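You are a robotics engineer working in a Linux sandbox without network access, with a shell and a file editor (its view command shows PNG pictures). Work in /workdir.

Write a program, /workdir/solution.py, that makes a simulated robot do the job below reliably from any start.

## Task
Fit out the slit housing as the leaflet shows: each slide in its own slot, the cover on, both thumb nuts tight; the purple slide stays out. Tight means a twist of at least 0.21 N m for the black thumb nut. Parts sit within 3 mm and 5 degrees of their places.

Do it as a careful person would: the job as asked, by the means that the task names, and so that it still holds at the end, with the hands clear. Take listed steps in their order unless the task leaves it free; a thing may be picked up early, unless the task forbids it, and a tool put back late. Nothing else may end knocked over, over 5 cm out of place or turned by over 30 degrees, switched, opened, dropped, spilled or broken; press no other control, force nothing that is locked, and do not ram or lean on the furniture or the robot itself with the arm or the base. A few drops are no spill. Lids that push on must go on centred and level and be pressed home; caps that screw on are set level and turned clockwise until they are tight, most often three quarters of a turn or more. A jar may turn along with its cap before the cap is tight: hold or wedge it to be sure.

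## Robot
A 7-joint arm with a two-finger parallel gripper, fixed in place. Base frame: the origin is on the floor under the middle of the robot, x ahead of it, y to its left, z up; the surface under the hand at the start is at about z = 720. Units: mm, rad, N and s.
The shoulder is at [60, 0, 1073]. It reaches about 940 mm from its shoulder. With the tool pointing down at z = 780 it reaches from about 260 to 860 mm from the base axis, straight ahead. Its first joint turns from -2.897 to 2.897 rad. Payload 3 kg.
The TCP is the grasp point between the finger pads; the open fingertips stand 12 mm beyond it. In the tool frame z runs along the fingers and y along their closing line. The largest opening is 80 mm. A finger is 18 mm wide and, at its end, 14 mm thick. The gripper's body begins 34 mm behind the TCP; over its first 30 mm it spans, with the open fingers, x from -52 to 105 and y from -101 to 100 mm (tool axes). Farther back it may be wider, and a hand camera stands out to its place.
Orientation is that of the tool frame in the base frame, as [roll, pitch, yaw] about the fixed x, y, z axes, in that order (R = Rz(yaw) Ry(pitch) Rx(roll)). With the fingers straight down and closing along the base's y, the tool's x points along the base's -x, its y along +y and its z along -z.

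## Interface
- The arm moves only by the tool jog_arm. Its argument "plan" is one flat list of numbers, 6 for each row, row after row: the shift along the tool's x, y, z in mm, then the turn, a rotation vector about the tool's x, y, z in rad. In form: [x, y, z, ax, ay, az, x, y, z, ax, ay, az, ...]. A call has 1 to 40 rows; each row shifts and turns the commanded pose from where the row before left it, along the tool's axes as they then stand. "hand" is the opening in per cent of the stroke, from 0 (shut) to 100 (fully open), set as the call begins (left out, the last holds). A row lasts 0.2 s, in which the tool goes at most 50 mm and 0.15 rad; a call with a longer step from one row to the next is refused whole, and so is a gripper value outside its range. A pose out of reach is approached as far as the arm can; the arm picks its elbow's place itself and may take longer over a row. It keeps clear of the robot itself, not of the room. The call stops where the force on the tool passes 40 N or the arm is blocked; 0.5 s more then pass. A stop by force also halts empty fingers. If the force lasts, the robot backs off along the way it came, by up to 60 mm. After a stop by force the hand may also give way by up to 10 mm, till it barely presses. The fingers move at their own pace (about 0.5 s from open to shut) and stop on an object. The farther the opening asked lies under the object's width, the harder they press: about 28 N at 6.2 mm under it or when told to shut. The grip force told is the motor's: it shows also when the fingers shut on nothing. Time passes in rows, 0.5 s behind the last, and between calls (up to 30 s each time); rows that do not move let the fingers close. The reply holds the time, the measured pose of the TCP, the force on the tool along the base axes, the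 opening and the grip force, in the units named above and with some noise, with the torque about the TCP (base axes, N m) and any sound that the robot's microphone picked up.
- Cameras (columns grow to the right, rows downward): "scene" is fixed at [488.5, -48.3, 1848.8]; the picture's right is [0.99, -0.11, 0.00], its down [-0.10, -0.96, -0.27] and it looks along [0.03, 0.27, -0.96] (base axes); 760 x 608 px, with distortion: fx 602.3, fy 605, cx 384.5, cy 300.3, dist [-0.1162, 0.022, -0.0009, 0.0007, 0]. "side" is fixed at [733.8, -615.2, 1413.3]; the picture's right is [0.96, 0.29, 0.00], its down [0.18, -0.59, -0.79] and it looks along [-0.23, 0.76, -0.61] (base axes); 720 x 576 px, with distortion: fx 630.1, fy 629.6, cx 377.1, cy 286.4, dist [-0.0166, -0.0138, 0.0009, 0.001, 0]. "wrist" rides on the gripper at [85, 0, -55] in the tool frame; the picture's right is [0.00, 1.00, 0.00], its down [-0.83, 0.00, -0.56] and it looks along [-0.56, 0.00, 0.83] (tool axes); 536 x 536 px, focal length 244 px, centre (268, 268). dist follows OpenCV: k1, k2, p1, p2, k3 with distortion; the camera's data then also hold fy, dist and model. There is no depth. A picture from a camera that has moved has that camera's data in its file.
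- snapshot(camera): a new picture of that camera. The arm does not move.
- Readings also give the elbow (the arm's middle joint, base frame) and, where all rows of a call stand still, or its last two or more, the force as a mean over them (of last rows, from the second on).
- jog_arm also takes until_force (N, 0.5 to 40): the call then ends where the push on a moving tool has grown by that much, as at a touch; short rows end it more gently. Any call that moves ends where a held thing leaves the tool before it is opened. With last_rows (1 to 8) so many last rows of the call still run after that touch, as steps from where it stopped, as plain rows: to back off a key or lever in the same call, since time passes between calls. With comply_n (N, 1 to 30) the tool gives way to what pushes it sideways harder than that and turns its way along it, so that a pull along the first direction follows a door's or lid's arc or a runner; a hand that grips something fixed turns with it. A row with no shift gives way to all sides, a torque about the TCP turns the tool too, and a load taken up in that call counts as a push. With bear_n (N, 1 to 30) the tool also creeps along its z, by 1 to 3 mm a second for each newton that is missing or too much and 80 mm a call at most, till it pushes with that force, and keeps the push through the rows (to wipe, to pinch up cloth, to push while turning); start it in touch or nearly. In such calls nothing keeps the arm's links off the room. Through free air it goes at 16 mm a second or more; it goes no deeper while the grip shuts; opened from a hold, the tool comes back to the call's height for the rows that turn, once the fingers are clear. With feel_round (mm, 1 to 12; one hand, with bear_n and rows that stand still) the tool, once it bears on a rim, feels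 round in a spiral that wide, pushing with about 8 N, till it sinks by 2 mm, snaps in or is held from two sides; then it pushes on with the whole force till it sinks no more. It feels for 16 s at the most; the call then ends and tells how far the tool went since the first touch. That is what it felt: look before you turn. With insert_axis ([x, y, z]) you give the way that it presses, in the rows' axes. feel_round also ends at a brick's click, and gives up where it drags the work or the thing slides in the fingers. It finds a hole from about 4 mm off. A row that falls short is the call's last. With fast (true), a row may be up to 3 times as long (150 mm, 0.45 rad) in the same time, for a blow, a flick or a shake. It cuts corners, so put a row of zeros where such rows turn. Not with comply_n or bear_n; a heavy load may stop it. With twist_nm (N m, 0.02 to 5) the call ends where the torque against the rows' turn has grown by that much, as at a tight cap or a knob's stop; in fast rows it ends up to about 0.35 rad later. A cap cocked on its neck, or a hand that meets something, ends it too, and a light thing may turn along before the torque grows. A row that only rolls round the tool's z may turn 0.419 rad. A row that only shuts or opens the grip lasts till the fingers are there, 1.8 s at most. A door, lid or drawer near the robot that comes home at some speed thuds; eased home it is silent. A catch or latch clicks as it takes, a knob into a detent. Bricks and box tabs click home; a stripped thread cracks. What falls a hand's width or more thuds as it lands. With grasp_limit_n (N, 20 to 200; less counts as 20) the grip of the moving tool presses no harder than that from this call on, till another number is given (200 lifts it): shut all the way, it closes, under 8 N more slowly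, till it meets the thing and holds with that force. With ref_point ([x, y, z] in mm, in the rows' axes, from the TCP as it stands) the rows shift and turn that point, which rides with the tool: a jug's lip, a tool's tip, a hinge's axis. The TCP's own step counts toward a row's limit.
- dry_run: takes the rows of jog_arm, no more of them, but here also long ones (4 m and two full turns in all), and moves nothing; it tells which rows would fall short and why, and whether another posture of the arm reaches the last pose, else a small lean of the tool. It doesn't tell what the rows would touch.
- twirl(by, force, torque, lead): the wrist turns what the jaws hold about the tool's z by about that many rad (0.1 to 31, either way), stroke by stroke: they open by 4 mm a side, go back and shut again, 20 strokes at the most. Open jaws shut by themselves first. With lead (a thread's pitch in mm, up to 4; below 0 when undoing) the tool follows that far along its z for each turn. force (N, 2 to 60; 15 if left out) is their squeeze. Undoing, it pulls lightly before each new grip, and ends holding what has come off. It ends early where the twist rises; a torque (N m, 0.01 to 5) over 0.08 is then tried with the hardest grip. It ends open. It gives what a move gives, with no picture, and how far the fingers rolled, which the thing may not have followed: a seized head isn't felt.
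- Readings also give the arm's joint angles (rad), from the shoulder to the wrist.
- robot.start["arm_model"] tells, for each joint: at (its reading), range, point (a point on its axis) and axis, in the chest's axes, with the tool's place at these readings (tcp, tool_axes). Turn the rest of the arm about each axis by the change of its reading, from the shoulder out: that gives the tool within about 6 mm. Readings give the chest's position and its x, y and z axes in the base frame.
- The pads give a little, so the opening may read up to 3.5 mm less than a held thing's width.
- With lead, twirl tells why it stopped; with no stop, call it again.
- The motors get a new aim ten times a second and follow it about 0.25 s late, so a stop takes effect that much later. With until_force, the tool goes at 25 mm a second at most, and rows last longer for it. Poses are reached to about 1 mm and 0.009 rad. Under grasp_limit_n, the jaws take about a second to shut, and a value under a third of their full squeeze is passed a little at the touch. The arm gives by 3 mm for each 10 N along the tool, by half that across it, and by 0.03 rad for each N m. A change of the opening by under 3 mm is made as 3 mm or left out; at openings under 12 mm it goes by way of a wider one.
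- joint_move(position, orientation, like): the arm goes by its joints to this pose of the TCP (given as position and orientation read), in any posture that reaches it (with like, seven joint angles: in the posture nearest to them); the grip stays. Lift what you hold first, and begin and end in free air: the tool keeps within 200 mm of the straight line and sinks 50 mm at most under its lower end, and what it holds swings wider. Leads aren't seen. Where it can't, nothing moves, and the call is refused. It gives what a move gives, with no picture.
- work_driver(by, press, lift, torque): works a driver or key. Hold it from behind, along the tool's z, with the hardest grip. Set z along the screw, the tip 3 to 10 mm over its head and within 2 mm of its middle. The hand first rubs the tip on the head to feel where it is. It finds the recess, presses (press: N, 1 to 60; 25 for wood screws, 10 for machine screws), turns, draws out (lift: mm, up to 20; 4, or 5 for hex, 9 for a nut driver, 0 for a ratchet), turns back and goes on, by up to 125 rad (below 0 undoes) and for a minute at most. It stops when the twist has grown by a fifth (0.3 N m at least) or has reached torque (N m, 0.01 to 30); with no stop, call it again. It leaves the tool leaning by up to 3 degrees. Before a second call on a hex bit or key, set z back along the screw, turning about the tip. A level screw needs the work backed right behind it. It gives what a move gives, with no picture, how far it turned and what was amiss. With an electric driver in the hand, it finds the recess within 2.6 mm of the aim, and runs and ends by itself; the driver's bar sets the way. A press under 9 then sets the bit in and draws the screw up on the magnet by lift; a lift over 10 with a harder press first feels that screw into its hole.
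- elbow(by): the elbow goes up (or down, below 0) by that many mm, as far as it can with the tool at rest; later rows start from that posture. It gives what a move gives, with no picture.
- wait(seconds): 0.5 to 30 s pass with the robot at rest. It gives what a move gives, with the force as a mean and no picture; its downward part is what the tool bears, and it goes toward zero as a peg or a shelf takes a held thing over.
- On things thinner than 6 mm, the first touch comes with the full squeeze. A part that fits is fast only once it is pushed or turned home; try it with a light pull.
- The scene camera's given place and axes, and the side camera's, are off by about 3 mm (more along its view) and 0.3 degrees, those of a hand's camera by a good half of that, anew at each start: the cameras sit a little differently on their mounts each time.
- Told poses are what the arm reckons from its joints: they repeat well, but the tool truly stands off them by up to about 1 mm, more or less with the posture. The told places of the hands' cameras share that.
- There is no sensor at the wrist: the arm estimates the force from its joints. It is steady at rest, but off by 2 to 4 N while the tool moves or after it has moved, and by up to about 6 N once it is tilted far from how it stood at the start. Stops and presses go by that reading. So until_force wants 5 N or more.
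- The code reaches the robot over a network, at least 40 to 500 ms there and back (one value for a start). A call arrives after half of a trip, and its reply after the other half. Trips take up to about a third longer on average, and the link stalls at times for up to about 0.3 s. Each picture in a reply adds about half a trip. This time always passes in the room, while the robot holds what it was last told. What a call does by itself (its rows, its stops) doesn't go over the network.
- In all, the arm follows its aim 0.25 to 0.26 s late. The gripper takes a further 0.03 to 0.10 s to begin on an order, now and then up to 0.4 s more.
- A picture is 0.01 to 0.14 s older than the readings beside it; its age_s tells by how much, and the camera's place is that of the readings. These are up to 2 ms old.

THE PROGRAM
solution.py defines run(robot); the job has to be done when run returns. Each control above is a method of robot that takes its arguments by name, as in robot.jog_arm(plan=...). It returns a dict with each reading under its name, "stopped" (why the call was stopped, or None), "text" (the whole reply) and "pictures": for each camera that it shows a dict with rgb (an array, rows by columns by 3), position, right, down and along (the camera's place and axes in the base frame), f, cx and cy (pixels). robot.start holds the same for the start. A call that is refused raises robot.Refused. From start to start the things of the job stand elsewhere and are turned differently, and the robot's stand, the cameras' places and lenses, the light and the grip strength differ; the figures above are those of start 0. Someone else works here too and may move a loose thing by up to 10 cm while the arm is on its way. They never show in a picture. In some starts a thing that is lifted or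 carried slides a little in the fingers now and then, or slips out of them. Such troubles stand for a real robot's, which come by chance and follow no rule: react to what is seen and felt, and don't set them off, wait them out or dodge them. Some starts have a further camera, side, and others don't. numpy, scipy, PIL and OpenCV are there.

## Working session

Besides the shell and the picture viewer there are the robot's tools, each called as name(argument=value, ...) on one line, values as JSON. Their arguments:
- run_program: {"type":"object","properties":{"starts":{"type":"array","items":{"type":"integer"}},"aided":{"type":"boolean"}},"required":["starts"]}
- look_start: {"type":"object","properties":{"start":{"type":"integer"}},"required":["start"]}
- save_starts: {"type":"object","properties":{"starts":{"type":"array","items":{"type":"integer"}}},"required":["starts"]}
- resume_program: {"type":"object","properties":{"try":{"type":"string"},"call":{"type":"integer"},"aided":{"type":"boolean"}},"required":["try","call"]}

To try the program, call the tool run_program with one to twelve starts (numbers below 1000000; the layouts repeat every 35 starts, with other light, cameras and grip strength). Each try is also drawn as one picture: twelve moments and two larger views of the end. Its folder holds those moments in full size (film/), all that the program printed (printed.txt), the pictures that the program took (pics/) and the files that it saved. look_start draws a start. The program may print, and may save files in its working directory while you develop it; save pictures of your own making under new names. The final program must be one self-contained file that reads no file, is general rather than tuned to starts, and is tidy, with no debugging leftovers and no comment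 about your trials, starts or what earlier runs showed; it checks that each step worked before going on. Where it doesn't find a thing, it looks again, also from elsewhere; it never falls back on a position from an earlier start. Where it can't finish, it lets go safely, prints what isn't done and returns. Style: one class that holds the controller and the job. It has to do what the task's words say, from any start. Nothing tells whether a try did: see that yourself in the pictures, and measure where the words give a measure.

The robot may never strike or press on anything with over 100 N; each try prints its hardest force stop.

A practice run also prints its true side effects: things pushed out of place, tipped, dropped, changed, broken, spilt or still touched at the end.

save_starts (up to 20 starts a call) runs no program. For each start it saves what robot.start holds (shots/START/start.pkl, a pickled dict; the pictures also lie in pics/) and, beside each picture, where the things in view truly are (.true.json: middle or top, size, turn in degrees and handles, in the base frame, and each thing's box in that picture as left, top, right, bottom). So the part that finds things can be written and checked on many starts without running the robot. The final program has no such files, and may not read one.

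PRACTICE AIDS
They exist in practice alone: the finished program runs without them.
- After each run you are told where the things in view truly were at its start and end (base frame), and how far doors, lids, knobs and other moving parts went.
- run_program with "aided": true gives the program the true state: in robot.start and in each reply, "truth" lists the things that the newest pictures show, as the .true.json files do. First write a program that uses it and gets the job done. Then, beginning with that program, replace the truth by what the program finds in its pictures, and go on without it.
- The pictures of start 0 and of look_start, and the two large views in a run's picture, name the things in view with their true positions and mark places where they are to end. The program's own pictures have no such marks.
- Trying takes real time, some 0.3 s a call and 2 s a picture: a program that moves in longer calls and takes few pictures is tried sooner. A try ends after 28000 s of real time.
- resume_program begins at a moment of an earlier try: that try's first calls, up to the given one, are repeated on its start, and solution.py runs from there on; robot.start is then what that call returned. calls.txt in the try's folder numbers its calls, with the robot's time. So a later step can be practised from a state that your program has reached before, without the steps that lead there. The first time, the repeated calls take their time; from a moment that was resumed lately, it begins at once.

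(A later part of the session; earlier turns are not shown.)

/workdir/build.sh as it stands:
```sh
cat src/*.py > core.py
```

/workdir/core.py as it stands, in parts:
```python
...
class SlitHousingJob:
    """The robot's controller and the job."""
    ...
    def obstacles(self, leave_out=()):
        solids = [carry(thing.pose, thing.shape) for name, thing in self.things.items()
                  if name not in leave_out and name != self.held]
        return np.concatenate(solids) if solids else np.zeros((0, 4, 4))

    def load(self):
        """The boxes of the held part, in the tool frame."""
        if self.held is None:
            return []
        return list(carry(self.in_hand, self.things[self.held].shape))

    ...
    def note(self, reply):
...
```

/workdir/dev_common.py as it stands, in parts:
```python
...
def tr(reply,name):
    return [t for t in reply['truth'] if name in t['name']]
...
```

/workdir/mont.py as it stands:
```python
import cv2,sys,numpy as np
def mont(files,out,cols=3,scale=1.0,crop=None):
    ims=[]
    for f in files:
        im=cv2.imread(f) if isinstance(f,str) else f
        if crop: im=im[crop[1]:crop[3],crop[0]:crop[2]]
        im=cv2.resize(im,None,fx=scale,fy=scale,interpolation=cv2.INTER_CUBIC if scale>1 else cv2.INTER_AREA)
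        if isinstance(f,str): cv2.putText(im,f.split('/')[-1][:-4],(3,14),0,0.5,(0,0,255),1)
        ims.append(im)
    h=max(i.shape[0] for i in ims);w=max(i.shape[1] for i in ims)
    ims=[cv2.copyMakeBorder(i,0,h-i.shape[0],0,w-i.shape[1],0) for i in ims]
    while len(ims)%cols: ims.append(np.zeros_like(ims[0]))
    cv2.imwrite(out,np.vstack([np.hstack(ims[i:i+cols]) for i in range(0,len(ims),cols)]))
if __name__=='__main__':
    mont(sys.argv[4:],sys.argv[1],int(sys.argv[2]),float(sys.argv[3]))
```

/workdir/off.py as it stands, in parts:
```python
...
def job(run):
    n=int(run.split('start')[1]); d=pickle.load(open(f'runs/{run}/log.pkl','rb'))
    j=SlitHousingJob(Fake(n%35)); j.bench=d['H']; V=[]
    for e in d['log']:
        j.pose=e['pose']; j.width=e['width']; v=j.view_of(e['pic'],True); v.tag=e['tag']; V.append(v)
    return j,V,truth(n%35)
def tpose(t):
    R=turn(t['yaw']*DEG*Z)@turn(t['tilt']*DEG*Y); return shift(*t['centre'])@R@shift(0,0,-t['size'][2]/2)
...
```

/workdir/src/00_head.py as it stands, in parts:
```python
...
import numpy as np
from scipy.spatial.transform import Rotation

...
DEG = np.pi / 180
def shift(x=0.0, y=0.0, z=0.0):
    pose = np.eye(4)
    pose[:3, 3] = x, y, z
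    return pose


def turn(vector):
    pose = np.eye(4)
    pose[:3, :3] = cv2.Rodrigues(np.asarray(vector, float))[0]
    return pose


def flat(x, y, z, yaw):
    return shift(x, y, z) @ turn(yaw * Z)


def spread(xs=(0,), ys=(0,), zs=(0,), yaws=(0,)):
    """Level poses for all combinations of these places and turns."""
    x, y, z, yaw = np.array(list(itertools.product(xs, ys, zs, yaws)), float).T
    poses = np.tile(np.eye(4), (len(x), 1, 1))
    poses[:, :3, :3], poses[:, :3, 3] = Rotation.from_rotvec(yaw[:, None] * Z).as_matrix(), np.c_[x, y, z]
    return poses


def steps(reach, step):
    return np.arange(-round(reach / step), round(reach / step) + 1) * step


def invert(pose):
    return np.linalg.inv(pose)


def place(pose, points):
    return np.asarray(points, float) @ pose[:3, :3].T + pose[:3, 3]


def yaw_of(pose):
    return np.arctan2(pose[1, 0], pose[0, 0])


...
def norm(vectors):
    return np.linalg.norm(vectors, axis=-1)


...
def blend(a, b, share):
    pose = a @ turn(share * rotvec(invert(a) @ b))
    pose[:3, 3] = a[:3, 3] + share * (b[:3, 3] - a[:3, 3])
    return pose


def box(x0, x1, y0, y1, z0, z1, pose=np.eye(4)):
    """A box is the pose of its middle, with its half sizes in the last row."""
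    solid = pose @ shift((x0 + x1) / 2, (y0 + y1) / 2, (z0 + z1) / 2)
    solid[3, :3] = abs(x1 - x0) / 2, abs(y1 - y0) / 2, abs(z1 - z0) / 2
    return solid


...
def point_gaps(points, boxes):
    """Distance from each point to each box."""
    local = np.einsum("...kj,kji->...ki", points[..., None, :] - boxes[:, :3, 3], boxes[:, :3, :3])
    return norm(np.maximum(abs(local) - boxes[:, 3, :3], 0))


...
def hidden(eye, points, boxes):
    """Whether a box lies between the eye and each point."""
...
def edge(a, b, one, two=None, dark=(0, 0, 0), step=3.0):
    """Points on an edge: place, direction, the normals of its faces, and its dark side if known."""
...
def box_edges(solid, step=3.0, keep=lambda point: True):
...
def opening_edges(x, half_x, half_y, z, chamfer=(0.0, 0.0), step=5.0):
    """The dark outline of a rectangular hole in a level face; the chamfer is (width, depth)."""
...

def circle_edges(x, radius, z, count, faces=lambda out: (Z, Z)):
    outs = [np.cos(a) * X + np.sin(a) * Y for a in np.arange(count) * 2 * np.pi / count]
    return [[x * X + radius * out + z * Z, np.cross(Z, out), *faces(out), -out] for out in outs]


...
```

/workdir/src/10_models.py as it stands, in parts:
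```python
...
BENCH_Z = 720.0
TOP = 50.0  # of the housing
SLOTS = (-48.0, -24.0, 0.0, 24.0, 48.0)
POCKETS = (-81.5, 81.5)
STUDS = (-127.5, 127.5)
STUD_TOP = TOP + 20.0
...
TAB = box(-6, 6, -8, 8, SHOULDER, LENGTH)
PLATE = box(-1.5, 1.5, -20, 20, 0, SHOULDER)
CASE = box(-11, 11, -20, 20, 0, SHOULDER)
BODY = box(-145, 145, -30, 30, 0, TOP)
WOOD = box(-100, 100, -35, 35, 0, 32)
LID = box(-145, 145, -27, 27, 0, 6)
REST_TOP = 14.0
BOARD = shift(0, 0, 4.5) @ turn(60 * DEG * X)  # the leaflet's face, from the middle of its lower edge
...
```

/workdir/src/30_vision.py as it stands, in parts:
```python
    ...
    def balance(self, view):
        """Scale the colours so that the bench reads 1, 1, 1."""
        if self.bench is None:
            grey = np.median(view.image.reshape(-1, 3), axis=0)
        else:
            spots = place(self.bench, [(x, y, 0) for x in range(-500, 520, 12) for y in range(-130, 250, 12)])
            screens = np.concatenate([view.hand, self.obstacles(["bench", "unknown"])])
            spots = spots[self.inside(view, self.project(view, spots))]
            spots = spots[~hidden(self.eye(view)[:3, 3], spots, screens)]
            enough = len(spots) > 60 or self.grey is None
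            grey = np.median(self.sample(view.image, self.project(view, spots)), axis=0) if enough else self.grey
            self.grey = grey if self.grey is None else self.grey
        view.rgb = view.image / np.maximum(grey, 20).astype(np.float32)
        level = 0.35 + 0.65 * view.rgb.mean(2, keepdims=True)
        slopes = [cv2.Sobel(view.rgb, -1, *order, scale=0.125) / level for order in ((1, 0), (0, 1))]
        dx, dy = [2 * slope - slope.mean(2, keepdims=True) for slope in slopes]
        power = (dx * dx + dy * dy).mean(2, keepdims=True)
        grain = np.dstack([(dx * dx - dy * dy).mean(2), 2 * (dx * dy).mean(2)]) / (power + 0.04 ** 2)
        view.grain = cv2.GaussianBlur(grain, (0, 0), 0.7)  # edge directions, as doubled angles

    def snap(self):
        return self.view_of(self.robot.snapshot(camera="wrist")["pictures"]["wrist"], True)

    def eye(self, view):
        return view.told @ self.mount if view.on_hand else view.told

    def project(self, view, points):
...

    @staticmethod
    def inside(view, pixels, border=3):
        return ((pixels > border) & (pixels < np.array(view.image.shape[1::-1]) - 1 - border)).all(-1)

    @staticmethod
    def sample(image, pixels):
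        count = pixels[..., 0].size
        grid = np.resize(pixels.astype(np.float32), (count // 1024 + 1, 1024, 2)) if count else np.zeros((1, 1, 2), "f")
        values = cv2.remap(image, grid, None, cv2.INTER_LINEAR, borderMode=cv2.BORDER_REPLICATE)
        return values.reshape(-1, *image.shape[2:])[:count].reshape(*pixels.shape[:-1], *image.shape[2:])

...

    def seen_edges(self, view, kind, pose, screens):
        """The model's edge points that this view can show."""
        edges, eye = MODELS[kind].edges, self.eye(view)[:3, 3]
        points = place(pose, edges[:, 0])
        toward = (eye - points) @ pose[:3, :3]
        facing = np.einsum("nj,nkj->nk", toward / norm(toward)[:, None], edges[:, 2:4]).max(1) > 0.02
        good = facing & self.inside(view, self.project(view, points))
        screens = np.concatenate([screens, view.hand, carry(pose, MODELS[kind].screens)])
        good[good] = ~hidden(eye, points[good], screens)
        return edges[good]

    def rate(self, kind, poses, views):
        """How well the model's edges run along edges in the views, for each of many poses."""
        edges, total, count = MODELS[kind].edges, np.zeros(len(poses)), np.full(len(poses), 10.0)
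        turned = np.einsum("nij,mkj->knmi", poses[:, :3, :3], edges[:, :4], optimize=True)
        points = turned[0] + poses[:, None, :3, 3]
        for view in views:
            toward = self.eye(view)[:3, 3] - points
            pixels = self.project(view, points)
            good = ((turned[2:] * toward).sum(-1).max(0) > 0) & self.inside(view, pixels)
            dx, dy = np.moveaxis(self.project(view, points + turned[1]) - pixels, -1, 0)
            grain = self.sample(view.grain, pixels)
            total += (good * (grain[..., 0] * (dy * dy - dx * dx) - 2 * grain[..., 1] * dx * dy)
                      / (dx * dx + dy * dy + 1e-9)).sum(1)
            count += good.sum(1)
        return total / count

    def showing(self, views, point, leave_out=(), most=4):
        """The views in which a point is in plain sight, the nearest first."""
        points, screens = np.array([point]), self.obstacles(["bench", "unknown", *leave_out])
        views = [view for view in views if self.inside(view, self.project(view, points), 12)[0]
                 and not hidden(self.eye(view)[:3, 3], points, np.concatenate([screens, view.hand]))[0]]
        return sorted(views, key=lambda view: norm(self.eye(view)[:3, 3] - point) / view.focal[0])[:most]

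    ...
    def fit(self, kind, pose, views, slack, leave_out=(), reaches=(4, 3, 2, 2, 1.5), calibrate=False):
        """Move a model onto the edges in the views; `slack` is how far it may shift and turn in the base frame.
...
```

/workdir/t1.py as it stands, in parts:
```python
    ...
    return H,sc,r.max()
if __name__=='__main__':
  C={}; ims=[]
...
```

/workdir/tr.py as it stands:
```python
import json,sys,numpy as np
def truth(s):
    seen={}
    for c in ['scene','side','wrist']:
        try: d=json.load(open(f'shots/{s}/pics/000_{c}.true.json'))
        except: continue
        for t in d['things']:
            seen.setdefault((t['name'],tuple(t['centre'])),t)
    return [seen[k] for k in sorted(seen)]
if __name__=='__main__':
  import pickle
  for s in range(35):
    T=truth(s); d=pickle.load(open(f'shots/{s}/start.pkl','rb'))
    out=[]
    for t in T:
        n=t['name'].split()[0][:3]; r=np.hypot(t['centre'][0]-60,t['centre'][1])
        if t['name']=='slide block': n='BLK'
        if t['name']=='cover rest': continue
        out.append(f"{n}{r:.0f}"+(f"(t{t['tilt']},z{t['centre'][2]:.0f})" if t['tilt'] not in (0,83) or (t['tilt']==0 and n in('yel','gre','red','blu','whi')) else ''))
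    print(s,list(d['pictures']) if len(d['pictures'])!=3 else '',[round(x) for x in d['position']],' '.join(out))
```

View /workdir/v/a.png

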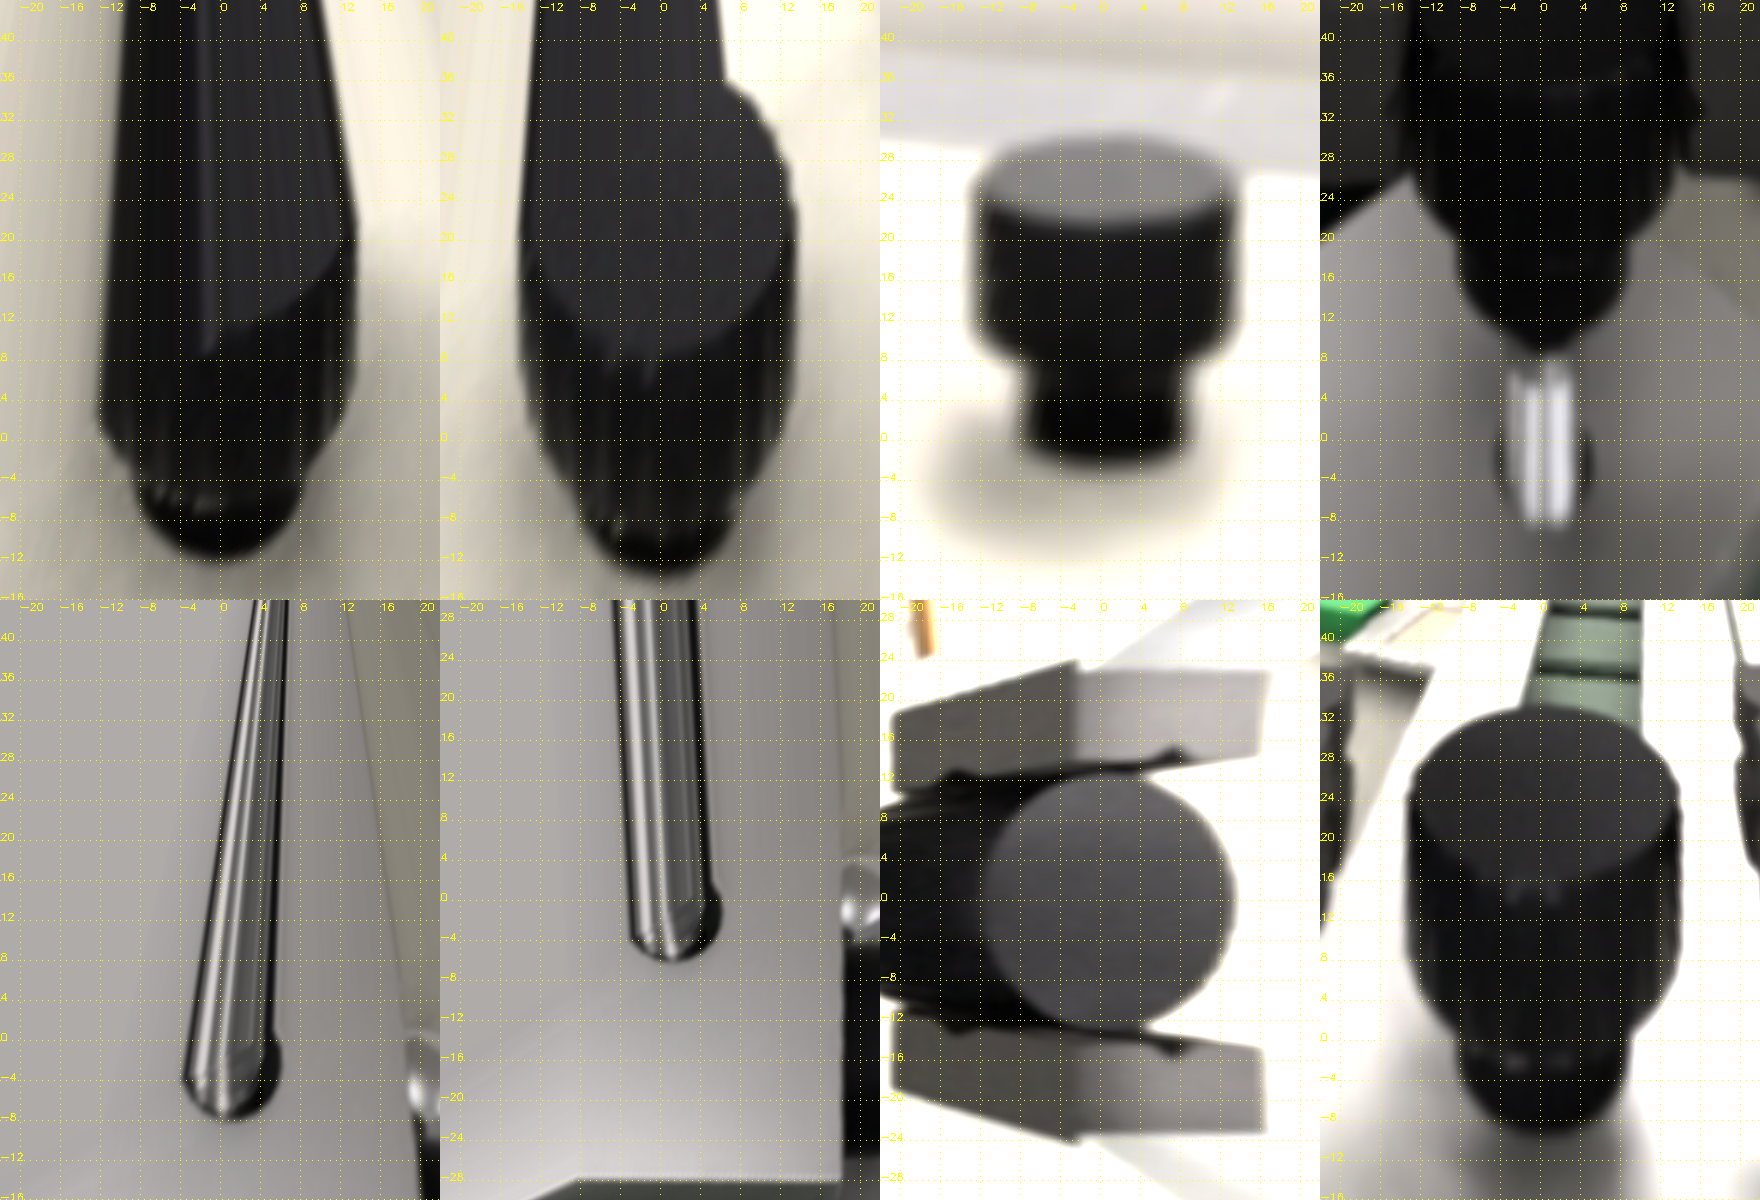

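View /workdir/v/b.png

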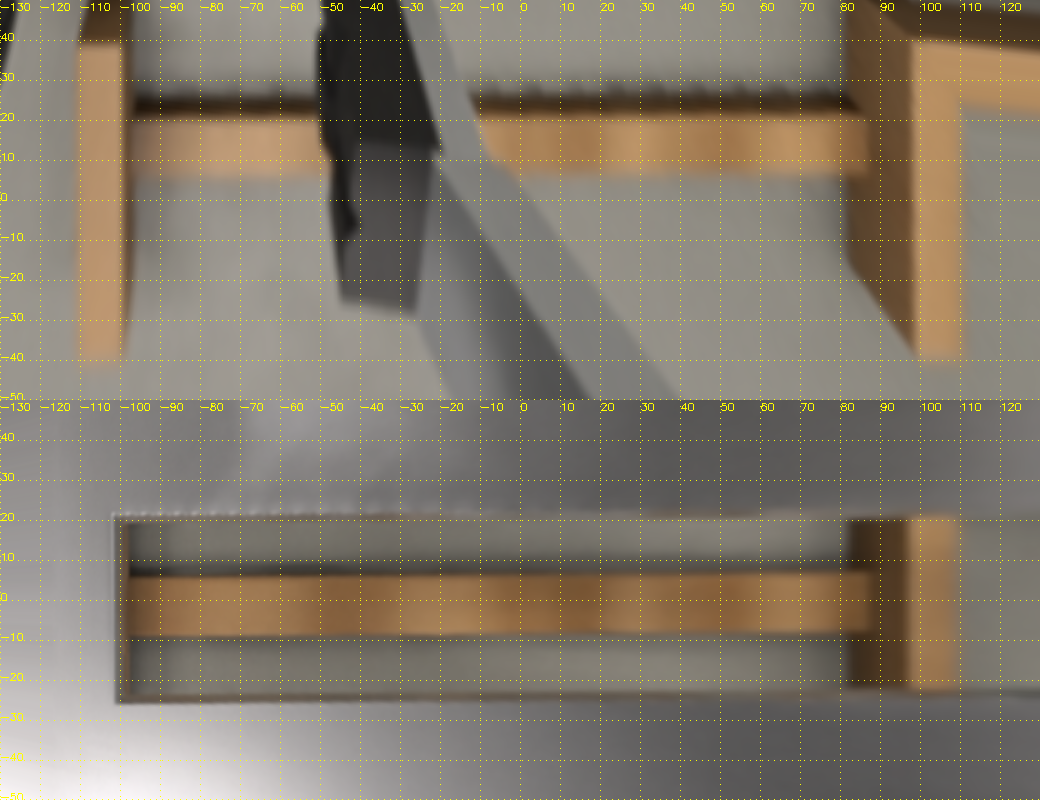

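```bash
cd /workdir; python3 - <<'E'
s=open('src/00_head.py').read()
a=s.index('def circle_edges')
s=s[:a]+'''def ring(count):
    return [np.cos(a) * X + np.sin(a) * Y for a in np.arange(count) * 2 * np.pi / count]


def hole_edges(x, radius, z):
    return [[x * X + radius * out + z * Z, np.cross(Z, out), Z, Z, -out] for out in ring(12)]


def drum_edges(radius, z0, z1, ends):
    """The edges that can outline a dark upright cylinder."""
    points = []
    for out in ring(24):
        side = np.cross(Z, out)
        points += edge(radius * out + z0 * Z, radius * out + z1 * Z, out + 0.13 * side, out - 0.13 * side, -out)
        points += [[radius * out + z * Z, side, up * Z, out, -out - up * Z] for z, up in ((z0, -1), (z1, 1))[:ends]]
    return points


def drum(radius, z0, z1, x=0.0):
    return [box(-radius, radius, -0.42 * radius, 0.42 * radius, z0, z1, flat(x, 0, 0, a * DEG)) for a in range(0, 180, 45)]


def corners(boxes):
    signs = np.array(list(itertools.product((-1, 1), repeat=3)))
    return np.concatenate([place(solid, signs * solid[3, :3]) for solid in boxes])


def grain_of(rgb):
    """The edges of a picture, with their directions as doubled angles."""
    level = 0.35 + 0.65 * rgb.mean(2, keepdims=True)
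    slopes = [cv2.Sobel(rgb, -1, *order, scale=0.125) / level for order in ((1, 0), (0, 1))]
    dx, dy = [2 * slope - slope.mean(2, keepdims=True) for slope in slopes]
    power = (dx * dx + dy * dy).mean(2, keepdims=True)
    grain = np.dstack([(dx * dx - dy * dy).mean(2), 2 * (dx * dy).mean(2)]) / (power + 0.04 ** 2)
    return cv2.GaussianBlur(grain, (0, 0), 0.7)


def likeness(rgb, colour):
    """From 0 to 1, how much these colours, with the bench as 1, 1, 1, are like the named one."""
    *shares, spread_, dim, bright = COLOURS[colour]
    level = rgb.max(-1)
    off = norm(rgb / (rgb.sum(-1, keepdims=True) + 1e-6) - np.float32(shares)) / spread_
    return np.exp(-off ** 4) * np.clip((level - dim) / 0.2 + 1, 0, 1) * np.clip((bright - level) / 0.12 + 1, 0, 1)


def model(shape, edges=(), screens=(), **more):
    """Boxes to keep clear of, edges to look for, and the boxes that can hide these edges."""
    return SimpleNamespace(shape=shape, edges=np.array(edges, float), screens=list(screens), **{"outline": False, **more})


'''
open('src/00_head.py','w').write(s)

s=open('src/10_models.py').read()
a=s.index('BOARD = ')
s=s[:a]+'''BOARD = shift(0, 0, 5.8) @ turn(60 * DEG * X)  # the leaflet's face, from the middle of its lower edge
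PRINT = [(-210, 0, 210, 0), (-210, 0, -210, 200), (210, 0, 210, 200), (-202, 8.5, 202, 8.5), (-202, 96.5, 202, 96.5),
         (50, 9, 50, 96), (-103, 9, -103, 96), (56, 25.5, 193, 25.5), (56, 66.5, 193, 66.5), (56, 26, 56, 66)]
PLAN_VIEW = np.array([124.0, 46.0, 0.0])  # the middle of the leaflet's picture from above
LYING = turn(np.pi / 2 * Y)
MODELS = {
    "slide": model([PLATE, TAB], box_edges(PLATE, 4, lambda p: p[0] != 0) + box_edges(TAB, 3), [PLATE, TAB],
                   coloured=(0, 0, 46.5), rests=[shift(0, 0, 1.5) @ turn(82.6 * DEG * Y)]),
    "cassette": model([CASE, TAB], box_edges(CASE, 4) + box_edges(TAB, 3), [CASE, TAB], coloured=(0, 0, 17),
                      rests=[np.eye(4), shift(0, 0, 11) @ LYING, shift(0, 0, 20) @ LYING @ turn(np.pi / 2 * Z)]),
    "nut": model(drum(13.5, 10, 26) + drum(8.5, 0, 10), drum_edges(13.4, 10, 26, 2) + drum_edges(8.4, 0, 10, 1),
                 drum(12, 10.5, 25.5), outline=True, coloured=(0, 0, 15),
                 rests=[np.eye(4), shift(0, 0, 13.5) @ LYING, shift(0, 0, 26) @ turn(np.pi * Y)]),
    "cover": model([LID], box_edges(LID, 8, lambda p: p[2] == 6) + opening_edges(0, 91, 10, 6, step=8)
                   + [p for x in STUDS for p in hole_edges(x, 4.5, 6)], rests=[np.eye(4)]),
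    "rest": model([box(-105, 105, -8, 8, 0, 4)] + [box(x - 6, x + 6, -41, 41, 0, REST_TOP) for x in (-105, 105)]),
    "block": model([WOOD], box_edges(WOOD, 8, lambda p: p[2] == 32)
                   + [p for x in np.arange(-80, 81, 32) for p in opening_edges(x, 2.1, 20.65, 32, (1.25, 1.25), 8)]),
    "housing": model([BODY, box(-165, 165, -50, 50, 0, 6), box(-158, -145, -18, 18, 10, 46), box(145, 172, -13, 13, 14, 42)]
                     + [box(x - 4, x + 4, -4, 4, TOP, STUD_TOP) for x in STUDS]
                     + [box(x - 5, x + 5, y - 5, y + 5, 6, 11) for x in (-155, 155) for y in (-40, 40)],
                     box_edges(BODY, 6, lambda p: p[2] == TOP)
                     + [p for x in SLOTS for p in opening_edges(x, 2.1, 20.65, TOP, (1.25, 1.25), 8)]
                     + [p for x in POCKETS for p in opening_edges(x, 11.6, 20.65, TOP, (1.25, 1.25))]),
    "leaflet": model([box(-211, 211, -1, 301, -6, 1, BOARD), box(-211, 211, 0, 195, 0, 4), box(-150, 150, 120, 195, 0, 200)],
                     [p for u0, v0, u1, v1 in PRINT
                      for p in edge(*place(BOARD, [(u0, v0, 0), (u1, v1, 0)]), BOARD[:3, 2], step=14)]),
    "bench": model([box(-800, 800, -200, 900, -60, 0)]),
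}

# Shares of red, green and blue, their tolerance, and the least and most brightness against the bench.
COLOURS = {
    "red": (0.62, 0.19, 0.19, 0.12, 0.45, 3), "green": (0.20, 0.50, 0.30, 0.10, 0.45, 3),
    "blue": (0.16, 0.27, 0.57, 0.12, 0.45, 3), "purple": (0.32, 0.23, 0.45, 0.08, 0.45, 3),
    "yellow": (0.49, 0.40, 0.11, 0.10, 1.15, 3), "white": (0.325, 0.33, 0.345, 0.05, 1.35, 3),
    "brass": (0.48, 0.38, 0.14, 0.12, 0.3, 3), "black": (0.32, 0.32, 0.36, 0.15, 0, 0.3),
}
SLIDES = ("red", "green", "blue", "yellow", "white")
PARTS = {"red": ("slide", "red"), "green": ("slide", "green"), "blue": ("slide", "blue"), "purple": ("slide", "purple"),
         "first nut": ("nut", "black"), "second nut": ("nut", "black"), "yellow": ("slide", "yellow"),
         "first cassette": ("cassette", "brass"), "second cassette": ("cassette", "brass"), "white": ("slide", "white")}
BENCH_AREA = (-540, 570, -165, 290)  # in the housing's frame: x from, x to, y from, y to

# How far a fit may shift and turn a thing.
ON_TOP = (10, 10, 0.01, 1e-4, 1e-4, 0.2)
FREE = (8, 8, 8, 0.2, 0.2, 0.2)
'''
open('src/10_models.py','w').write(s)

s=open('src/30_vision.py').read()
a=s.index('        level = 0.35 + 0.65 * view.rgb'); b=s.index('\n    def snap')
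s=s[:a]+'        view.grain = grain_of(view.rgb)\n'+s[b:]
s=s.replace('''        facing = np.einsum("nj,nkj->nk", toward / norm(toward)[:, None], edges[:, 2:4]).max(1) > 0.02
        good = facing & self.inside(view, self.project(view, points))
''','''        facing = np.einsum("nj,nkj->kn", toward / norm(toward)[:, None], edges[:, 2:4])
        good = self.shown(kind, facing) & self.inside(view, self.project(view, points))
''')
s=s.replace('''    def seen_edges(self''','''    @staticmethod
    def shown(kind, facing):
        """Which edges show, by how their two faces are turned toward the eye."""
        return (facing.max(0) > 0.02) & ((facing.min(0) <= 0.02) | (not MODELS[kind].outline))

    def seen_edges(self''')
s=s.replace('''good = ((turned[2:] * toward).sum(-1).max(0) > 0) & self.inside(view, pixels)''','''good = self.shown(kind, (turned[2:] * toward).sum(-1)) & self.inside(view, pixels)''')
s+='''
    def hunt(self, kind, poses, views, slack, leave_out=(), tries=4):
        """The best of the fits that begin at the most promising of many poses."""
        rating = np.concatenate([self.rate(kind, poses[i:i + 1500], views[:3]) for i in range(0, len(poses), 1500)])
        marks = np.einsum("nij,mj->nmi", poses[:, :3, :3], corners(MODELS[kind].shape[:1])) + poses[:, None, :3, 3]
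        fits = []
        for _ in range(tries):
            best = rating.argmax()
            fits.append(self.fit(kind, poses[best], views, slack, leave_out))
            rating[norm(marks - marks[best]).max(1) < 8] = -1
        return max(fits, key=lambda fit: fit[1])

    # ------------------------------------------------------------ finding things

    def put(self, name, kind, pose):
        self.things[name] = SimpleNamespace(kind=kind, pose=pose, shape=MODELS[kind].shape)

    def grid(self, area, pitch, heights):
        """Points over the bench, by height, row and column."""
        z, y, x = np.meshgrid(heights, np.arange(*area[2:], pitch), np.arange(*area[:2], pitch), indexing="ij")
        return place(self.bench, np.stack([x, y, z], -1))

    def spot_housing(self, view):
        """The housing's rough place as the one long green thing in a view, and how well it stands out."""
        xs, ys = np.arange(-400, 1100, 3.0), np.arange(-950, 950, 3.0)
        pixels = self.project(view, np.stack([*np.meshgrid(xs, ys), np.full((len(ys), len(xs)), BENCH_Z + TOP)], -1))
        inside, light = self.inside(view, pixels), np.log(self.sample(view.image, pixels) + 8)
        green = light[..., 1] - (light[..., 0] + light[..., 2]) / 2
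        green = (np.clip((green - np.median(green[inside])) / 0.1, 0, 1) * inside).astype(np.float32)
        x, y = np.meshgrid(steps(180, 3), steps(180, 3))
        found = []
        for yaw in np.arange(0, 180, 2) * DEG:
            u, v = abs(x * np.cos(yaw) + y * np.sin(yaw)), abs(y * np.cos(yaw) - x * np.sin(yaw))
            inner, outer = (u < 145) & (v < 30), (u < 175) & (v < 65) & ~((u < 150) & (v < 35))
            _, score, _, (column, row) = cv2.minMaxLoc(cv2.filter2D(green, -1, inner / inner.sum() - outer / outer.sum()))
            found.append((flat(xs[column], ys[row], BENCH_Z, yaw), score))
        pose, score = max(found, key=lambda item: item[1])
        return pose @ turn(np.pi * Z * (pose[:3, 1] @ pose[:3, 3] < 0)), score

    def find_housing(self, views):
        """Fit the housing, and with it the camera's place on the hand, from views in opposite directions."""
        near = self.showing(views, place(self.bench, TOP * Z), most=9)
        near = [view for view in near if abs(view.told[:3, 0] @ self.bench[:3, 1]) > 0.9 and view.told[2, 3] > BENCH_Z + 250]
        pair = [next(view for view in near if side * view.told[:3, 0] @ self.bench[:3, 1] > 0) for side in (1, -1)]
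        poses = self.bench @ spread(steps(39, 3), steps(21, 3), yaws=steps(5, 1) * DEG)
        one, two = [self.hunt("housing", poses, [view], ON_TOP, tries=8)[0] for view in pair]
        pose = blend(one, two, 0.5)
        self.mount = self.mount @ shift(*((pose - one)[:3, 3] @ pair[0].told[:3, :3]))
        for _ in range(2):
            pose, score = self.fit("housing", pose, views, (10, 10, 1, 1e-4, 1e-4, 0.05), reaches=(3, 2, 2, 1.5, 1.5),
                                   calibrate=True)
        return pose, score

    def find_leaflet(self, views):
        near = self.showing(views, place(self.bench, (30, 110, 40)), ["leaflet"], 5)
        poses = self.bench @ spread([30], 110 + steps(72, 2), yaws=steps(20, 0.8) * DEG)
        pose = self.hunt("leaflet", poses, near, (1, 10, 0.01, 1e-4, 1e-4, 0.1), ["leaflet"])[0]
        poses = pose @ spread(steps(140, 2), steps(9, 1.5), yaws=steps(1, 0.5) * DEG)
        return self.hunt("leaflet", poses, near, ON_TOP, ["leaflet"], 6)

    def find_level(self, name, foot, views):
        """Sweep the whole bench for a long thing that lies level, with its foot at this height."""
        edges = MODELS[name].edges
        points = self.grid(BENCH_AREA, 3, [foot + edges[:, 0, 2].max()])[0]
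        others = [other for other in self.things if other not in ("housing", "leaflet") or foot >= TOP]
        field, count = 0, 0.5
        for view in views:
            pixels = self.project(view, points)
            screens = np.concatenate([view.hand, self.obstacles(others)])
            good = self.inside(view, pixels)
            good[good] = ~hidden(self.eye(view)[:3, 3], points[good], screens)
            good = cv2.erode(good.astype(np.float32), np.ones((3, 3)))[..., None]
            field = field + good * grain_of(self.sample(cv2.GaussianBlur(view.rgb, (0, 0), 0.9), pixels))
            count = count + good
        field, found = field / count, []
        for yaw in np.arange(0, 180, 1.5) * DEG:
            (u, v), (dx, dy) = np.moveaxis(edges[:, :2] @ turn(yaw * Z)[:2, :3].T, 0, -1)
            kernel = np.zeros((101, 101, 2), np.float32)
            np.add.at(kernel, (np.rint(v / 3).astype(int) + 50, np.rint(u / 3).astype(int) + 50),
                      np.c_[dy * dy - dx * dx, -2 * dx * dy])
            _, score, _, (column, row) = cv2.minMaxLoc(sum(
                cv2.filter2D(field[..., i], -1, kernel[..., i], borderType=cv2.BORDER_CONSTANT) for i in (0, 1)))
            found.append((score, flat(*points[row, column, :2], self.bench[2, 3] + foot, yaw_of(self.bench) + yaw)))
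        fits = []
        for _, pose in sorted(found, key=lambda item: -item[0])[:4]:
            near = self.showing(views, place(pose, 40 * Z), [name], 4) or views
            fits.append(self.hunt(name, pose @ spread(steps(36, 2), steps(4, 2), yaws=steps(1.4, 0.7) * DEG),
                                  near, ON_TOP, [name], 3))
        return max(fits, key=lambda fit: fit[1])

    def colour_spots(self, name, views, area):
        """Free places at which the views agree on a part's colour, the clearest first."""
        points = self.grid(area, 4, (7, 13, 20, 28, 37, 47, 58, 70, 82)).reshape(-1, 3)
        likes = []
        for view in views:
            pixels = self.project(view, points)
            likes.append(self.sample(likeness(view.rgb, PARTS[name][1]), pixels) * self.inside(view, pixels))
        likes = np.array(likes)
        keep = likes.sum(0) > 0.45 * min(3, len(views))
        solids = self.obstacles([name, "bench", "unknown"])
        keep[keep] = point_gaps(points[keep], solids).min(1, initial=9) > 2.5
        points, likes = points[keep], likes[:, keep]
        seen = np.array([self.inside(view, self.project(view, points)) & ~hidden(
            self.eye(view)[:3, 3], points, np.concatenate([view.hand, solids])) for view in views])
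        merit = (likes * seen).sum(0) / (seen.sum(0) + 0.6)
        points, merit = points[merit > 0.3], merit[merit > 0.3]
        tree = KDTree(points)
        mass = np.array([(merit[group] ** 3).sum() for group in tree.query_ball_point(points, 12)])
        spots = []
        while len(spots) < 4 and mass.max(initial=0) > 0.8:
            best = mass.argmax()
            group = tree.query_ball_point(points[best], 16)
            spots.append(np.average(points[group], 0, merit[group] ** 3))
            mass[tree.query_ball_point(points[best], 26)] = 0
        return spots

    def colour_share(self, name, pose, views):
        """How much of the part's coloured piece has its colour in the views."""
        kind, colour = PARTS[name]
        points = place(pose, MODELS[kind].coloured + np.array(list(itertools.product((-3, 3), (-4, 4), (-8, 0, 8)))))
        return np.mean([likeness(self.sample(view.rgb, self.project(view, points)), colour) for view in views])

    def part_at(self, name, spot, views):
        """The pose of a part whose colour shows at this spot, and how sure it is."""
        kind = PARTS[name][0]
        part, views = MODELS[kind], self.showing(views, spot + 4 * Z, [name], 5)
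        if not views:
            return None, 0.0
        fits = []
        for rest in part.rests:
            middle = place(rest, part.coloured)
            yaws = [0] if part.outline and abs(rest[2, 2]) > 0.9 else np.arange(0, 360, 10) * DEG
            if abs(self.bench[2, 3] + middle[2] - spot[2]) < 18:
                poses = spread(spot[0] + steps(7.5, 2.5), spot[1] + steps(7.5, 2.5), [self.bench[2, 3]], yaws)
                fits.append(self.hunt(kind, poses @ shift(*-middle[:2]) @ rest, views, ON_TOP, [name]))
        pose, score = max(fits, key=lambda fit: fit[1], default=(None, 0.0))
        if score > 0.4:
            loose, better = self.fit(kind, pose, views, FREE, [name])
            if better > score + 0.03 and norm(np.diff([place(p, corners(part.shape)) for p in (pose, loose)], axis=0)).max() > 2:
                pose, score = loose, better
        if score < 0.62:
            angles = itertools.product(range(0, 360, 15), range(0, 121, 15), [0] if part.outline else range(-90, 90, 22))
            turns = np.array([turn(a * DEG * Z) @ turn(b * DEG * Y) @ turn(c * DEG * Z) for a, b, c in angles
                              if b > 30 or c == -2 or c == 0 or a % 45 == 0]) @ shift(*-np.array(part.coloured))
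            poses = (spread(*(spot[:, None] + np.outer((3, 3, 5), (-1, 0, 1))))[:, None] @ turns).reshape(-1, 4, 4)
            lowest = (poses[:, 2, :3] @ corners(part.shape).T).min(1) + poses[:, 2, 3] - self.bench[2, 3]
            if (lowest > -5).any():
                loose, better = self.hunt(kind, poses[lowest > -5], views, FREE, [name], 10)
                loose, better = self.fit(kind, loose, views, FREE, [name])
                if better > score + 0.05:
                    pose, score = loose, better
        return pose, 0.0 if pose is None else score * min(1, 0.3 + self.colour_share(name, pose, views))

    def find_part(self, name, views, area=BENCH_AREA):
        fits = []
        for spot in self.colour_spots(name, views, area):
            fits.append(self.part_at(name, spot, views))
            if fits[-1][1] > 0.65 and name != "white":
                break
        return max(fits, key=lambda fit: fit[1], default=(None, 0.0))
'''
open('src/30_vision.py','w').write(s)
s=open('src/00_head.py').read()
s=s.replace('from scipy.spatial.transform','from scipy.spatial import KDTree\nfrom scipy.spatial.transform')
open('src/00_head.py','w').write(s)
E
sh build.sh; cat > t3.py <<'E'
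from off import *
import time,sys
def err(j,name,T):
    th=j.things[name]; key={'cover':'slotted','block':'block'}.get(name,name.split()[-1])
    c=[t for t in T if key in t['name'] and 'rest' not in t['name']]
    if not c: return '?'
    h={'nut':13,'cover':3,'block':16}.get(th.kind,29.5); p=place(th.pose,[0,0,h]); t=min(c,key=lambda t:norm(p-t['centre']))
    tilt=np.degrees(np.arccos(th.pose[2,2].clip(-1,1)))
    d=norm(p-t['centre']); return f"{d:.1f}"+(f"/t{tilt:.0f}vs{t['tilt']}" if abs(tilt-t['tilt'])>2.5 or t['tilt'] not in(0,83) else '')+('!!!' if d>3 else '')
def perceive(run,show=True):
    j,V,T=job(run); t=time.time(); out=[]
    H,sc=j.find_housing(V); j.bench=H; j.put('housing','housing',H); j.put('bench','bench',H); out.append(f'H {sc:.2f}')
    L,sc=j.find_leaflet(V); j.put('leaflet','leaflet',L); d=invert(H)@L; out.append(f'L {sc:.2f} {d[0,3]:.0f},{d[1,3]:.0f},{yaw_of(d)/DEG:.0f}')
    for n,f in (('block',0),('cover',14)):
        P,sc=j.find_level(n,f,V); j.put(n,n,P); out.append(f'{n[:3]} {sc:.2f} {err(j,n,T)}')
    j.put('rest','rest',P@shift(0,0,-14))
    for v in V: j.balance(v)
    t1=time.time()-t
    for n,(kind,col) in PARTS.items():
        P,sc=j.find_part(n,V)
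        if P is None: out.append(n+' NONE'); continue
        j.put(n,kind,P); out.append(f'{n.split()[-1][:3]} {sc:.2f} {err(j,n,T)}')
    if show: print(run[9:],f'{t1:.0f}s {time.time()-t:.0f}s',' | '.join(out),flush=True)
    return j,V,T
if __name__=='__main__':
    for r in sys.argv[1:]:
        run=sorted(glob.glob(f'runs/009_start{r}')+glob.glob(f'runs/01[4-9]_start{r}'))[-1][5:]
        j,V,T=perceive(run); pickle.dump((j.things,j.bench,j.mount),open(f'v/things{r}.pkl','wb'))
E
export OMP_NUM_THREADS=1 OPENBLAS_NUM_THREADS=1; (python3 t3.py 0 1 2 3 4 5 > v/o1.txt 2>&1 & python3 t3.py 6 7 8 9 10 11 > v/o2.txt 2>&1; wait); cat v/o1.txt v/o2.txt
```

```text
0 7s 40s H 0.84 | L 0.70 31,97,-0 | blo 0.83 0.3 | cov 0.75 1.3 | red 0.73 0.7 | gre 0.66 0.2/t78vs77 | blu 0.72 0.6/t86vs83 | pur 0.66 0.5 | nut 0.76 0.4 | nut 0.75 0.5 | yel 0.68 0.8 | cas 0.68 0.9 | cas 0.59 1.0 | whi 0.42 431.0!!!
1 7s 41s H 0.84 | L 0.72 30,97,-0 | blo 0.81 ? | cov 0.85 0.8 | red 0.63 1.4/t13vs14 | gre 0.64 1.2 | blu 0.70 1.2 | pur 0.69 ? | nut 0.80 0.9 | nut 0.81 2.7/t4vs0 | yel 0.69 0.5 | cas 0.70 0.2 | cas 0.65 0.4 | whi 0.70 1.0
2 8s 59s H 0.81 | L 0.66 -2,70,4 | blo 0.79 1.4 | cov 0.78 1.6 | red 0.55 1.8 | gre 0.64 2.0/t84vs81 | blu 0.52 1.6 | pur 0.64 1.8 | nut 0.68 1.5 | nut 0.66 4.5/t12vs0!!! | yel 0.64 1.1/t83vs81 | cas 0.66 1.2 | cas 0.51 1.5 | whi 0.42 156.7!!!
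3 7s 78s H 0.76 | L 0.65 38,80,-2 | blo 0.79 0.4 | cov 0.81 0.8 | red 0.62 0.4 | gre 0.57 1.3 | blu 0.69 0.5/t91vs90 | pur 0.68 1.2 | nut 0.66 0.1 | nut 0.69 1.0/t3vs0 | yel 0.63 0.4 | cas 0.57 1.4 | cas 0.56 0.7 | whi 0.64 0.9
4 7s 55s H 0.82 | L 0.67 30,97,-0 | blo 0.80 ? | cov 0.72 0.7 | red 0.62 0.7 | gre 0.63 0.6 | blu 0.71 0.5 | pur 0.65 ? | nut 0.75 1.4/t4vs0 | nut 0.73 1.6/t4vs0 | yel 0.69 1.1/t93vs93 | cas 0.62 0.4 | cas 0.59 0.8 | whi 0.42 235.2/t83vs90!!!
5 7s 49s H 0.84 | L 0.62 37,54,1 | blo 0.82 ? | cov 0.84 1.2 | red 0.65 0.8 | gre 0.66 0.6 | blu 0.67 1.3 | pur 0.74 ? | nut 0.70 0.9 | nut 0.72 0.8 | yel 0.71 1.0 | cas 0.63 1.5 | cas 0.62 0.9 | whi 0.67 1.0
6 7s 55s H 0.83 | L 0.68 30,97,-0 | blo 0.76 0.6 | cov 0.81 0.5 | red 0.69 0.4/t91vs90 | gre 0.58 0.5 | blu 0.56 0.9 | pur 0.70 0.6 | nut 0.66 0.7 | nut 0.67 1.3/t6vs0 | yel 0.71 0.7 | cas 0.62 0.5 | cas 0.59 0.6 | whi 0.41 299.7!!!
7 7s 63s H 0.84 | L 0.66 41,77,-5 | blo 0.78 1.0 | cov 0.82 0.7 | red 0.64 1.1 | gre 0.65 1.4 | blu 0.67 1.2/t12vs12 | pur 0.66 1.5 | nut 0.68 0.5 | nut 0.69 1.2 | yel 0.60 1.0 | cas 0.65 1.0 | cas 0.61 1.1 | whi 0.43 525.2!!!
8 8s 61s H 0.81 | L 0.66 30,97,-0 | blo 0.78 ? | cov 0.85 1.0 | red 0.66 1.2/t77vs76 | gre 0.63 1.6 | blu 0.68 1.1 | pur 0.63 ? | nut 0.73 1.4/t3vs0 | nut 0.70 1.3/t3vs0 | yel 0.41 0.8/t91vs90 | cas 0.51 1.2 | cas 0.49 1.5 | whi 0.74 1.0/t90vs89
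9 9s 68s H 0.76 | L 0.66 30,97,-0 | blo 0.79 1.1 | cov 0.82 0.8 | red 0.62 1.4/t86vs83 | gre 0.66 1.0/t96vs94 | blu 0.59 0.7 | pur 0.62 0.9 | nut 0.68 1.6/t3vs0 | nut 0.71 4.2/t8vs0!!! | yel 0.68 0.8 | cas 0.61 0.3 | cas 0.53 0.2 | whi 0.42 373.3!!!
10 7s 39s H 0.82 | L 0.71 30,97,-0 | blo 0.80 ? | cov 0.87 0.9 | red 0.60 0.9 | gre 0.64 0.9 | blu 0.69 1.1 | pur 0.68 1.1 | nut 0.79 1.2/t3vs0 | nut 0.73 0.9 | yel 0.68 0.9 | cas 0.65 0.9 | cas 0.68 0.9 | whi 0.42 247.5/t83vs91!!!
11 7s 49s H 0.86 | L 0.72 30,97,-0 | blo 0.80 0.2 | cov 0.84 0.4 | red 0.68 0.4/t90vs89 | gre 0.64 1.1/t91vs90 | blu 0.72 0.5 | pur 0.67 0.9 | nut 0.78 1.6/t3vs0 | nut 0.80 1.9/t5vs0 | yel 0.58 0.7 | cas 0.71 0.6 | cas 0.58 0.9 | whi 0.71 0.4
```

```bash
cd /workdir; cat >> off.py <<'E'
def known(r):
    run=sorted(glob.glob(f'runs/009_start{r}')+glob.glob(f'runs/01[4-9]_start{r}'))[-1][5:]
    j,V,T=job(run); j.things,j.bench,j.mount=pickle.load(open(f'v/things{r}.pkl','rb'))
    for v in V: j.balance(v)
    return j,V,T
E
cat > t2.py <<'E'
from off import *
ims=[]
for r in (0,2,4,6,7,9,10):
    j,V,T=known(r); del j.things['white']; H=j.bench
    t=[t for t in T if 'white' in t['name']][0]; p=place(tpose(t),[0,0,46.5])
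    print(r,place(invert(H),p).round(),[place(invert(H),s).round().tolist() for s in j.colour_spots('white',V,BENCH_AREA)],[j.sample(v.rgb,j.project(v,p[None]))[0].max().round(2).item() for v in j.showing(V,p+4*Z,most=9)])
E
python3 t2.py
```

```text
0 [-284.  218.    7.] [[72.0, 40.0, 20.0], [45.0, 40.0, 20.0], [-76.0, 40.0, 20.0], [99.0, 40.0, 20.0]] [1.4199999570846558, 1.4500000476837158, 1.3799999952316284, 1.4500000476837158]
2 [  89. -125.    8.] [[60.0, 40.0, 20.0], [-48.0, 40.0, 20.0], [92.0, 40.0, 20.0], [119.0, 40.0, 20.0]] [1.6699999570846558, 1.600000023841858, 1.6399999856948853]
4 [-139.  -53.    8.] [[64.0, 40.0, 20.0], [92.0, 40.0, 20.0], [32.0, 40.0, 20.0], [-76.0, 40.0, 20.0]] [0.8600000143051147, 0.7300000190734863, 0.8700000047683716, 0.3400000035762787, 1.559999942779541, 0.2199999988079071]
6 [-178. -110.    7.] [[56.0, 40.0, 20.0], [-88.0, 40.0, 20.0], [88.0, 40.0, 20.0], [-60.0, 40.0, 20.0]] [1.7200000286102295, 1.649999976158142, 1.5800000429153442, 1.340000033378601]
7 [-445. -105.    7.] [[76.0, 40.0, 20.0], [-72.0, 40.0, 20.0], [48.0, 40.0, 20.0], [108.0, 40.0, 20.0]] [1.6200000047683716, 1.6200000047683716, 1.6100000143051147]
9 [-259.  212.    8.] [[48.0, 40.0, 20.0], [76.0, 40.0, 20.0], [-68.0, 40.0, 20.0], [-95.0, 40.0, 20.0]] [1.409999966621399, 1.440000057220459, 1.3700000047683716, 1.440000057220459]
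10 [-168.   51.    7.] [[72.0, 40.0, 20.0], [28.0, 41.0, 20.0], [-84.0, 40.0, 20.0], [108.0, 40.0, 20.0]] [1.6799999475479126, 1.2200000286102295, 1.3700000047683716, 1.7899999618530273, 0.6000000238418579, 0.5199999809265137]
```

```bash
cd /workdir; cat > dev1.py <<'E'
def run(robot):
    j=SlitHousingJob(robot)
    for tq in (0.06,0.12,0.18,0.24,0.3,0.4,0.5,0.65,0.8,1.0):
        j.note(robot.twirl(by=8,force=15,torque=tq,lead=1.25)); t=j.reply['text']
        n=[x for x in tr(robot.snapshot(camera='wrist'),'nut') if x['centre'][2]>760][0]
        print(tq,n['yaw'],n['centre'][2],j.pose[2,3],[l for l in t.split('\n') if l.split(':')[0] not in ('position','orientation','ft_force','mean force','wrist_torque','width','gripper_force','joint angles','elbow','chest position','chest axes',"joints allow a turn about the tool's z of")])
    print(list(j.reply))
E
cat core.py dev_common.py dev1.py > solution.py
```

```text
(no output)
```

resume_program(try="012_start9", call=68, aided=true)

```text
start 9: the program ran to its end; ended at 570 s after 20 calls; force stops 0; side effects: none; picture: runs/014_start9/film.png
truly, at the start (base frame, mm): yellow attenuator slide middle [384.0, 132.0, 725.0], turned -173.0 degrees; green nickel filter slide middle [359.0, 244.0, 728.0], turned 45.0 degrees; red divergence slit slide middle [69.0, 515.0, 725.0], turned 118.0 degrees; blue beam mask slide middle [253.0, 340.0, 725.0], turned 144.0 degrees; white scatter slit slide middle [402.0, 575.0, 725.0], turned 66.0 degrees; brass foil cassette middle [152.0, 621.0, 749.0], turned -11.0 degrees; brass foil cassette middle [306.0, 506.0, 749.0], turned -60.0 degrees; slotted cover middle [695.0, 58.0, 737.0], turned 54.0 degrees; black thumb nut middle [774.0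, -41.0, 733.0], turned -23.0 degrees; black thumb nut middle [558.0, 57.0, 733.0], turned 93.0 degrees; purple pinhole slide middle [215.0, 485.0, 759.0], turned -45.0 degrees; slide block middle [226.0, 474.0, 736.0], turned -45.0 degrees
truly, at the end (base frame, mm): yellow attenuator slide middle [384.0, 132.0, 725.0], turned -173.0 degrees; green nickel filter slide middle [359.0, 244.0, 728.0], turned 45.0 degrees; red divergence slit slide middle [69.0, 515.0, 725.0], turned 118.0 degrees; blue beam mask slide middle [253.0, 340.0, 725.0], turned 144.0 degrees; white scatter slit slide middle [402.0, 575.0, 725.0], turned 66.0 degrees; brass foil cassette middle [152.0, 621.0, 749.0], turned -11.0 degrees; brass foil cassette middle [385.0, 315.0, 766.0], turned 135.0 degrees; slotted cover middle [442.0, 257.0, 773.0], turned -45.0 degrees; black thumb nut middle [774.0, -41.0, 733.0], turned -23.0 degrees; black thumb nut middle [532.0, 168.0, 789.0], turned -145.0 degrees; leaflet middle [600.0, 374.0, 853.0], turned -45.0 degrees; cover rest middle [695.0, 58.0, 727.0], turned -36.0 degrees; slide block middle [226.0, 474.0, 736.0], turned -45.0 degrees
0.06 -130.0 789.0 802.3 ['clock: 258.4', 'fingers rolled: 2.513', 'strokes: 5', 'stopped: the twist at the wrist rose to the torque asked for']
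0.12 -133.0 789.0 802.3 ['clock: 270.9', 'fingers rolled: 0.035', 'strokes: 2', 'stopped: the twist at the wrist rose to the torque asked for']
0.18 -136.0 789.0 802.4 ['clock: 283.2', 'fingers rolled: 0.017', 'strokes: 2', 'stopped: the twist at the wrist rose to the torque asked for']
0.24 -137.0 789.0 803.0 ['clock: 354.9', 'fingers rolled: 4.8', 'strokes: 9', 'stopped: the twist at the wrist rose to the torque asked for']
0.3 -137.0 789.0 804.7 ['clock: 385.5', 'fingers rolled: 5.76', 'strokes: 4', 'stopped: the twist at the wrist rose to the torque asked for']
0.4 -140.0 789.0 803.7 ['clock: 421.4', 'fingers rolled: 7.994', 'strokes: 4']
0.5 -144.0 789.0 804.7 ['clock: 453.3', 'fingers rolled: 1.71', 'strokes: 4', 'stopped: the twist at the wrist rose to the torque asked for']
0.65 -145.0 789.0 805.2 ['clock: 484.0', 'fingers rolled: 7.994', 'strokes: 4']
0.8 -145.0 789.0 804.8 ['clock: 522.1', 'fingers rolled: 7.994', 'strokes: 4']
1.0 -145.0 789.0 804.6 ['clock: 569.3', 'fingers rolled: 3.944', 'strokes: 7', 'stopped: it turns too hard, or the strokes slip, at about 0.61 N m']
['stopped', 'text', 'clock', 'position', 'orientation', 'ft_force', 'mean force', 'wrist_torque', 'width', 'gripper_force', 'joint angles', 'elbow', 'chest position', 'chest axes', 'fingers rolled', 'strokes', 'truth', 'pictures']
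```

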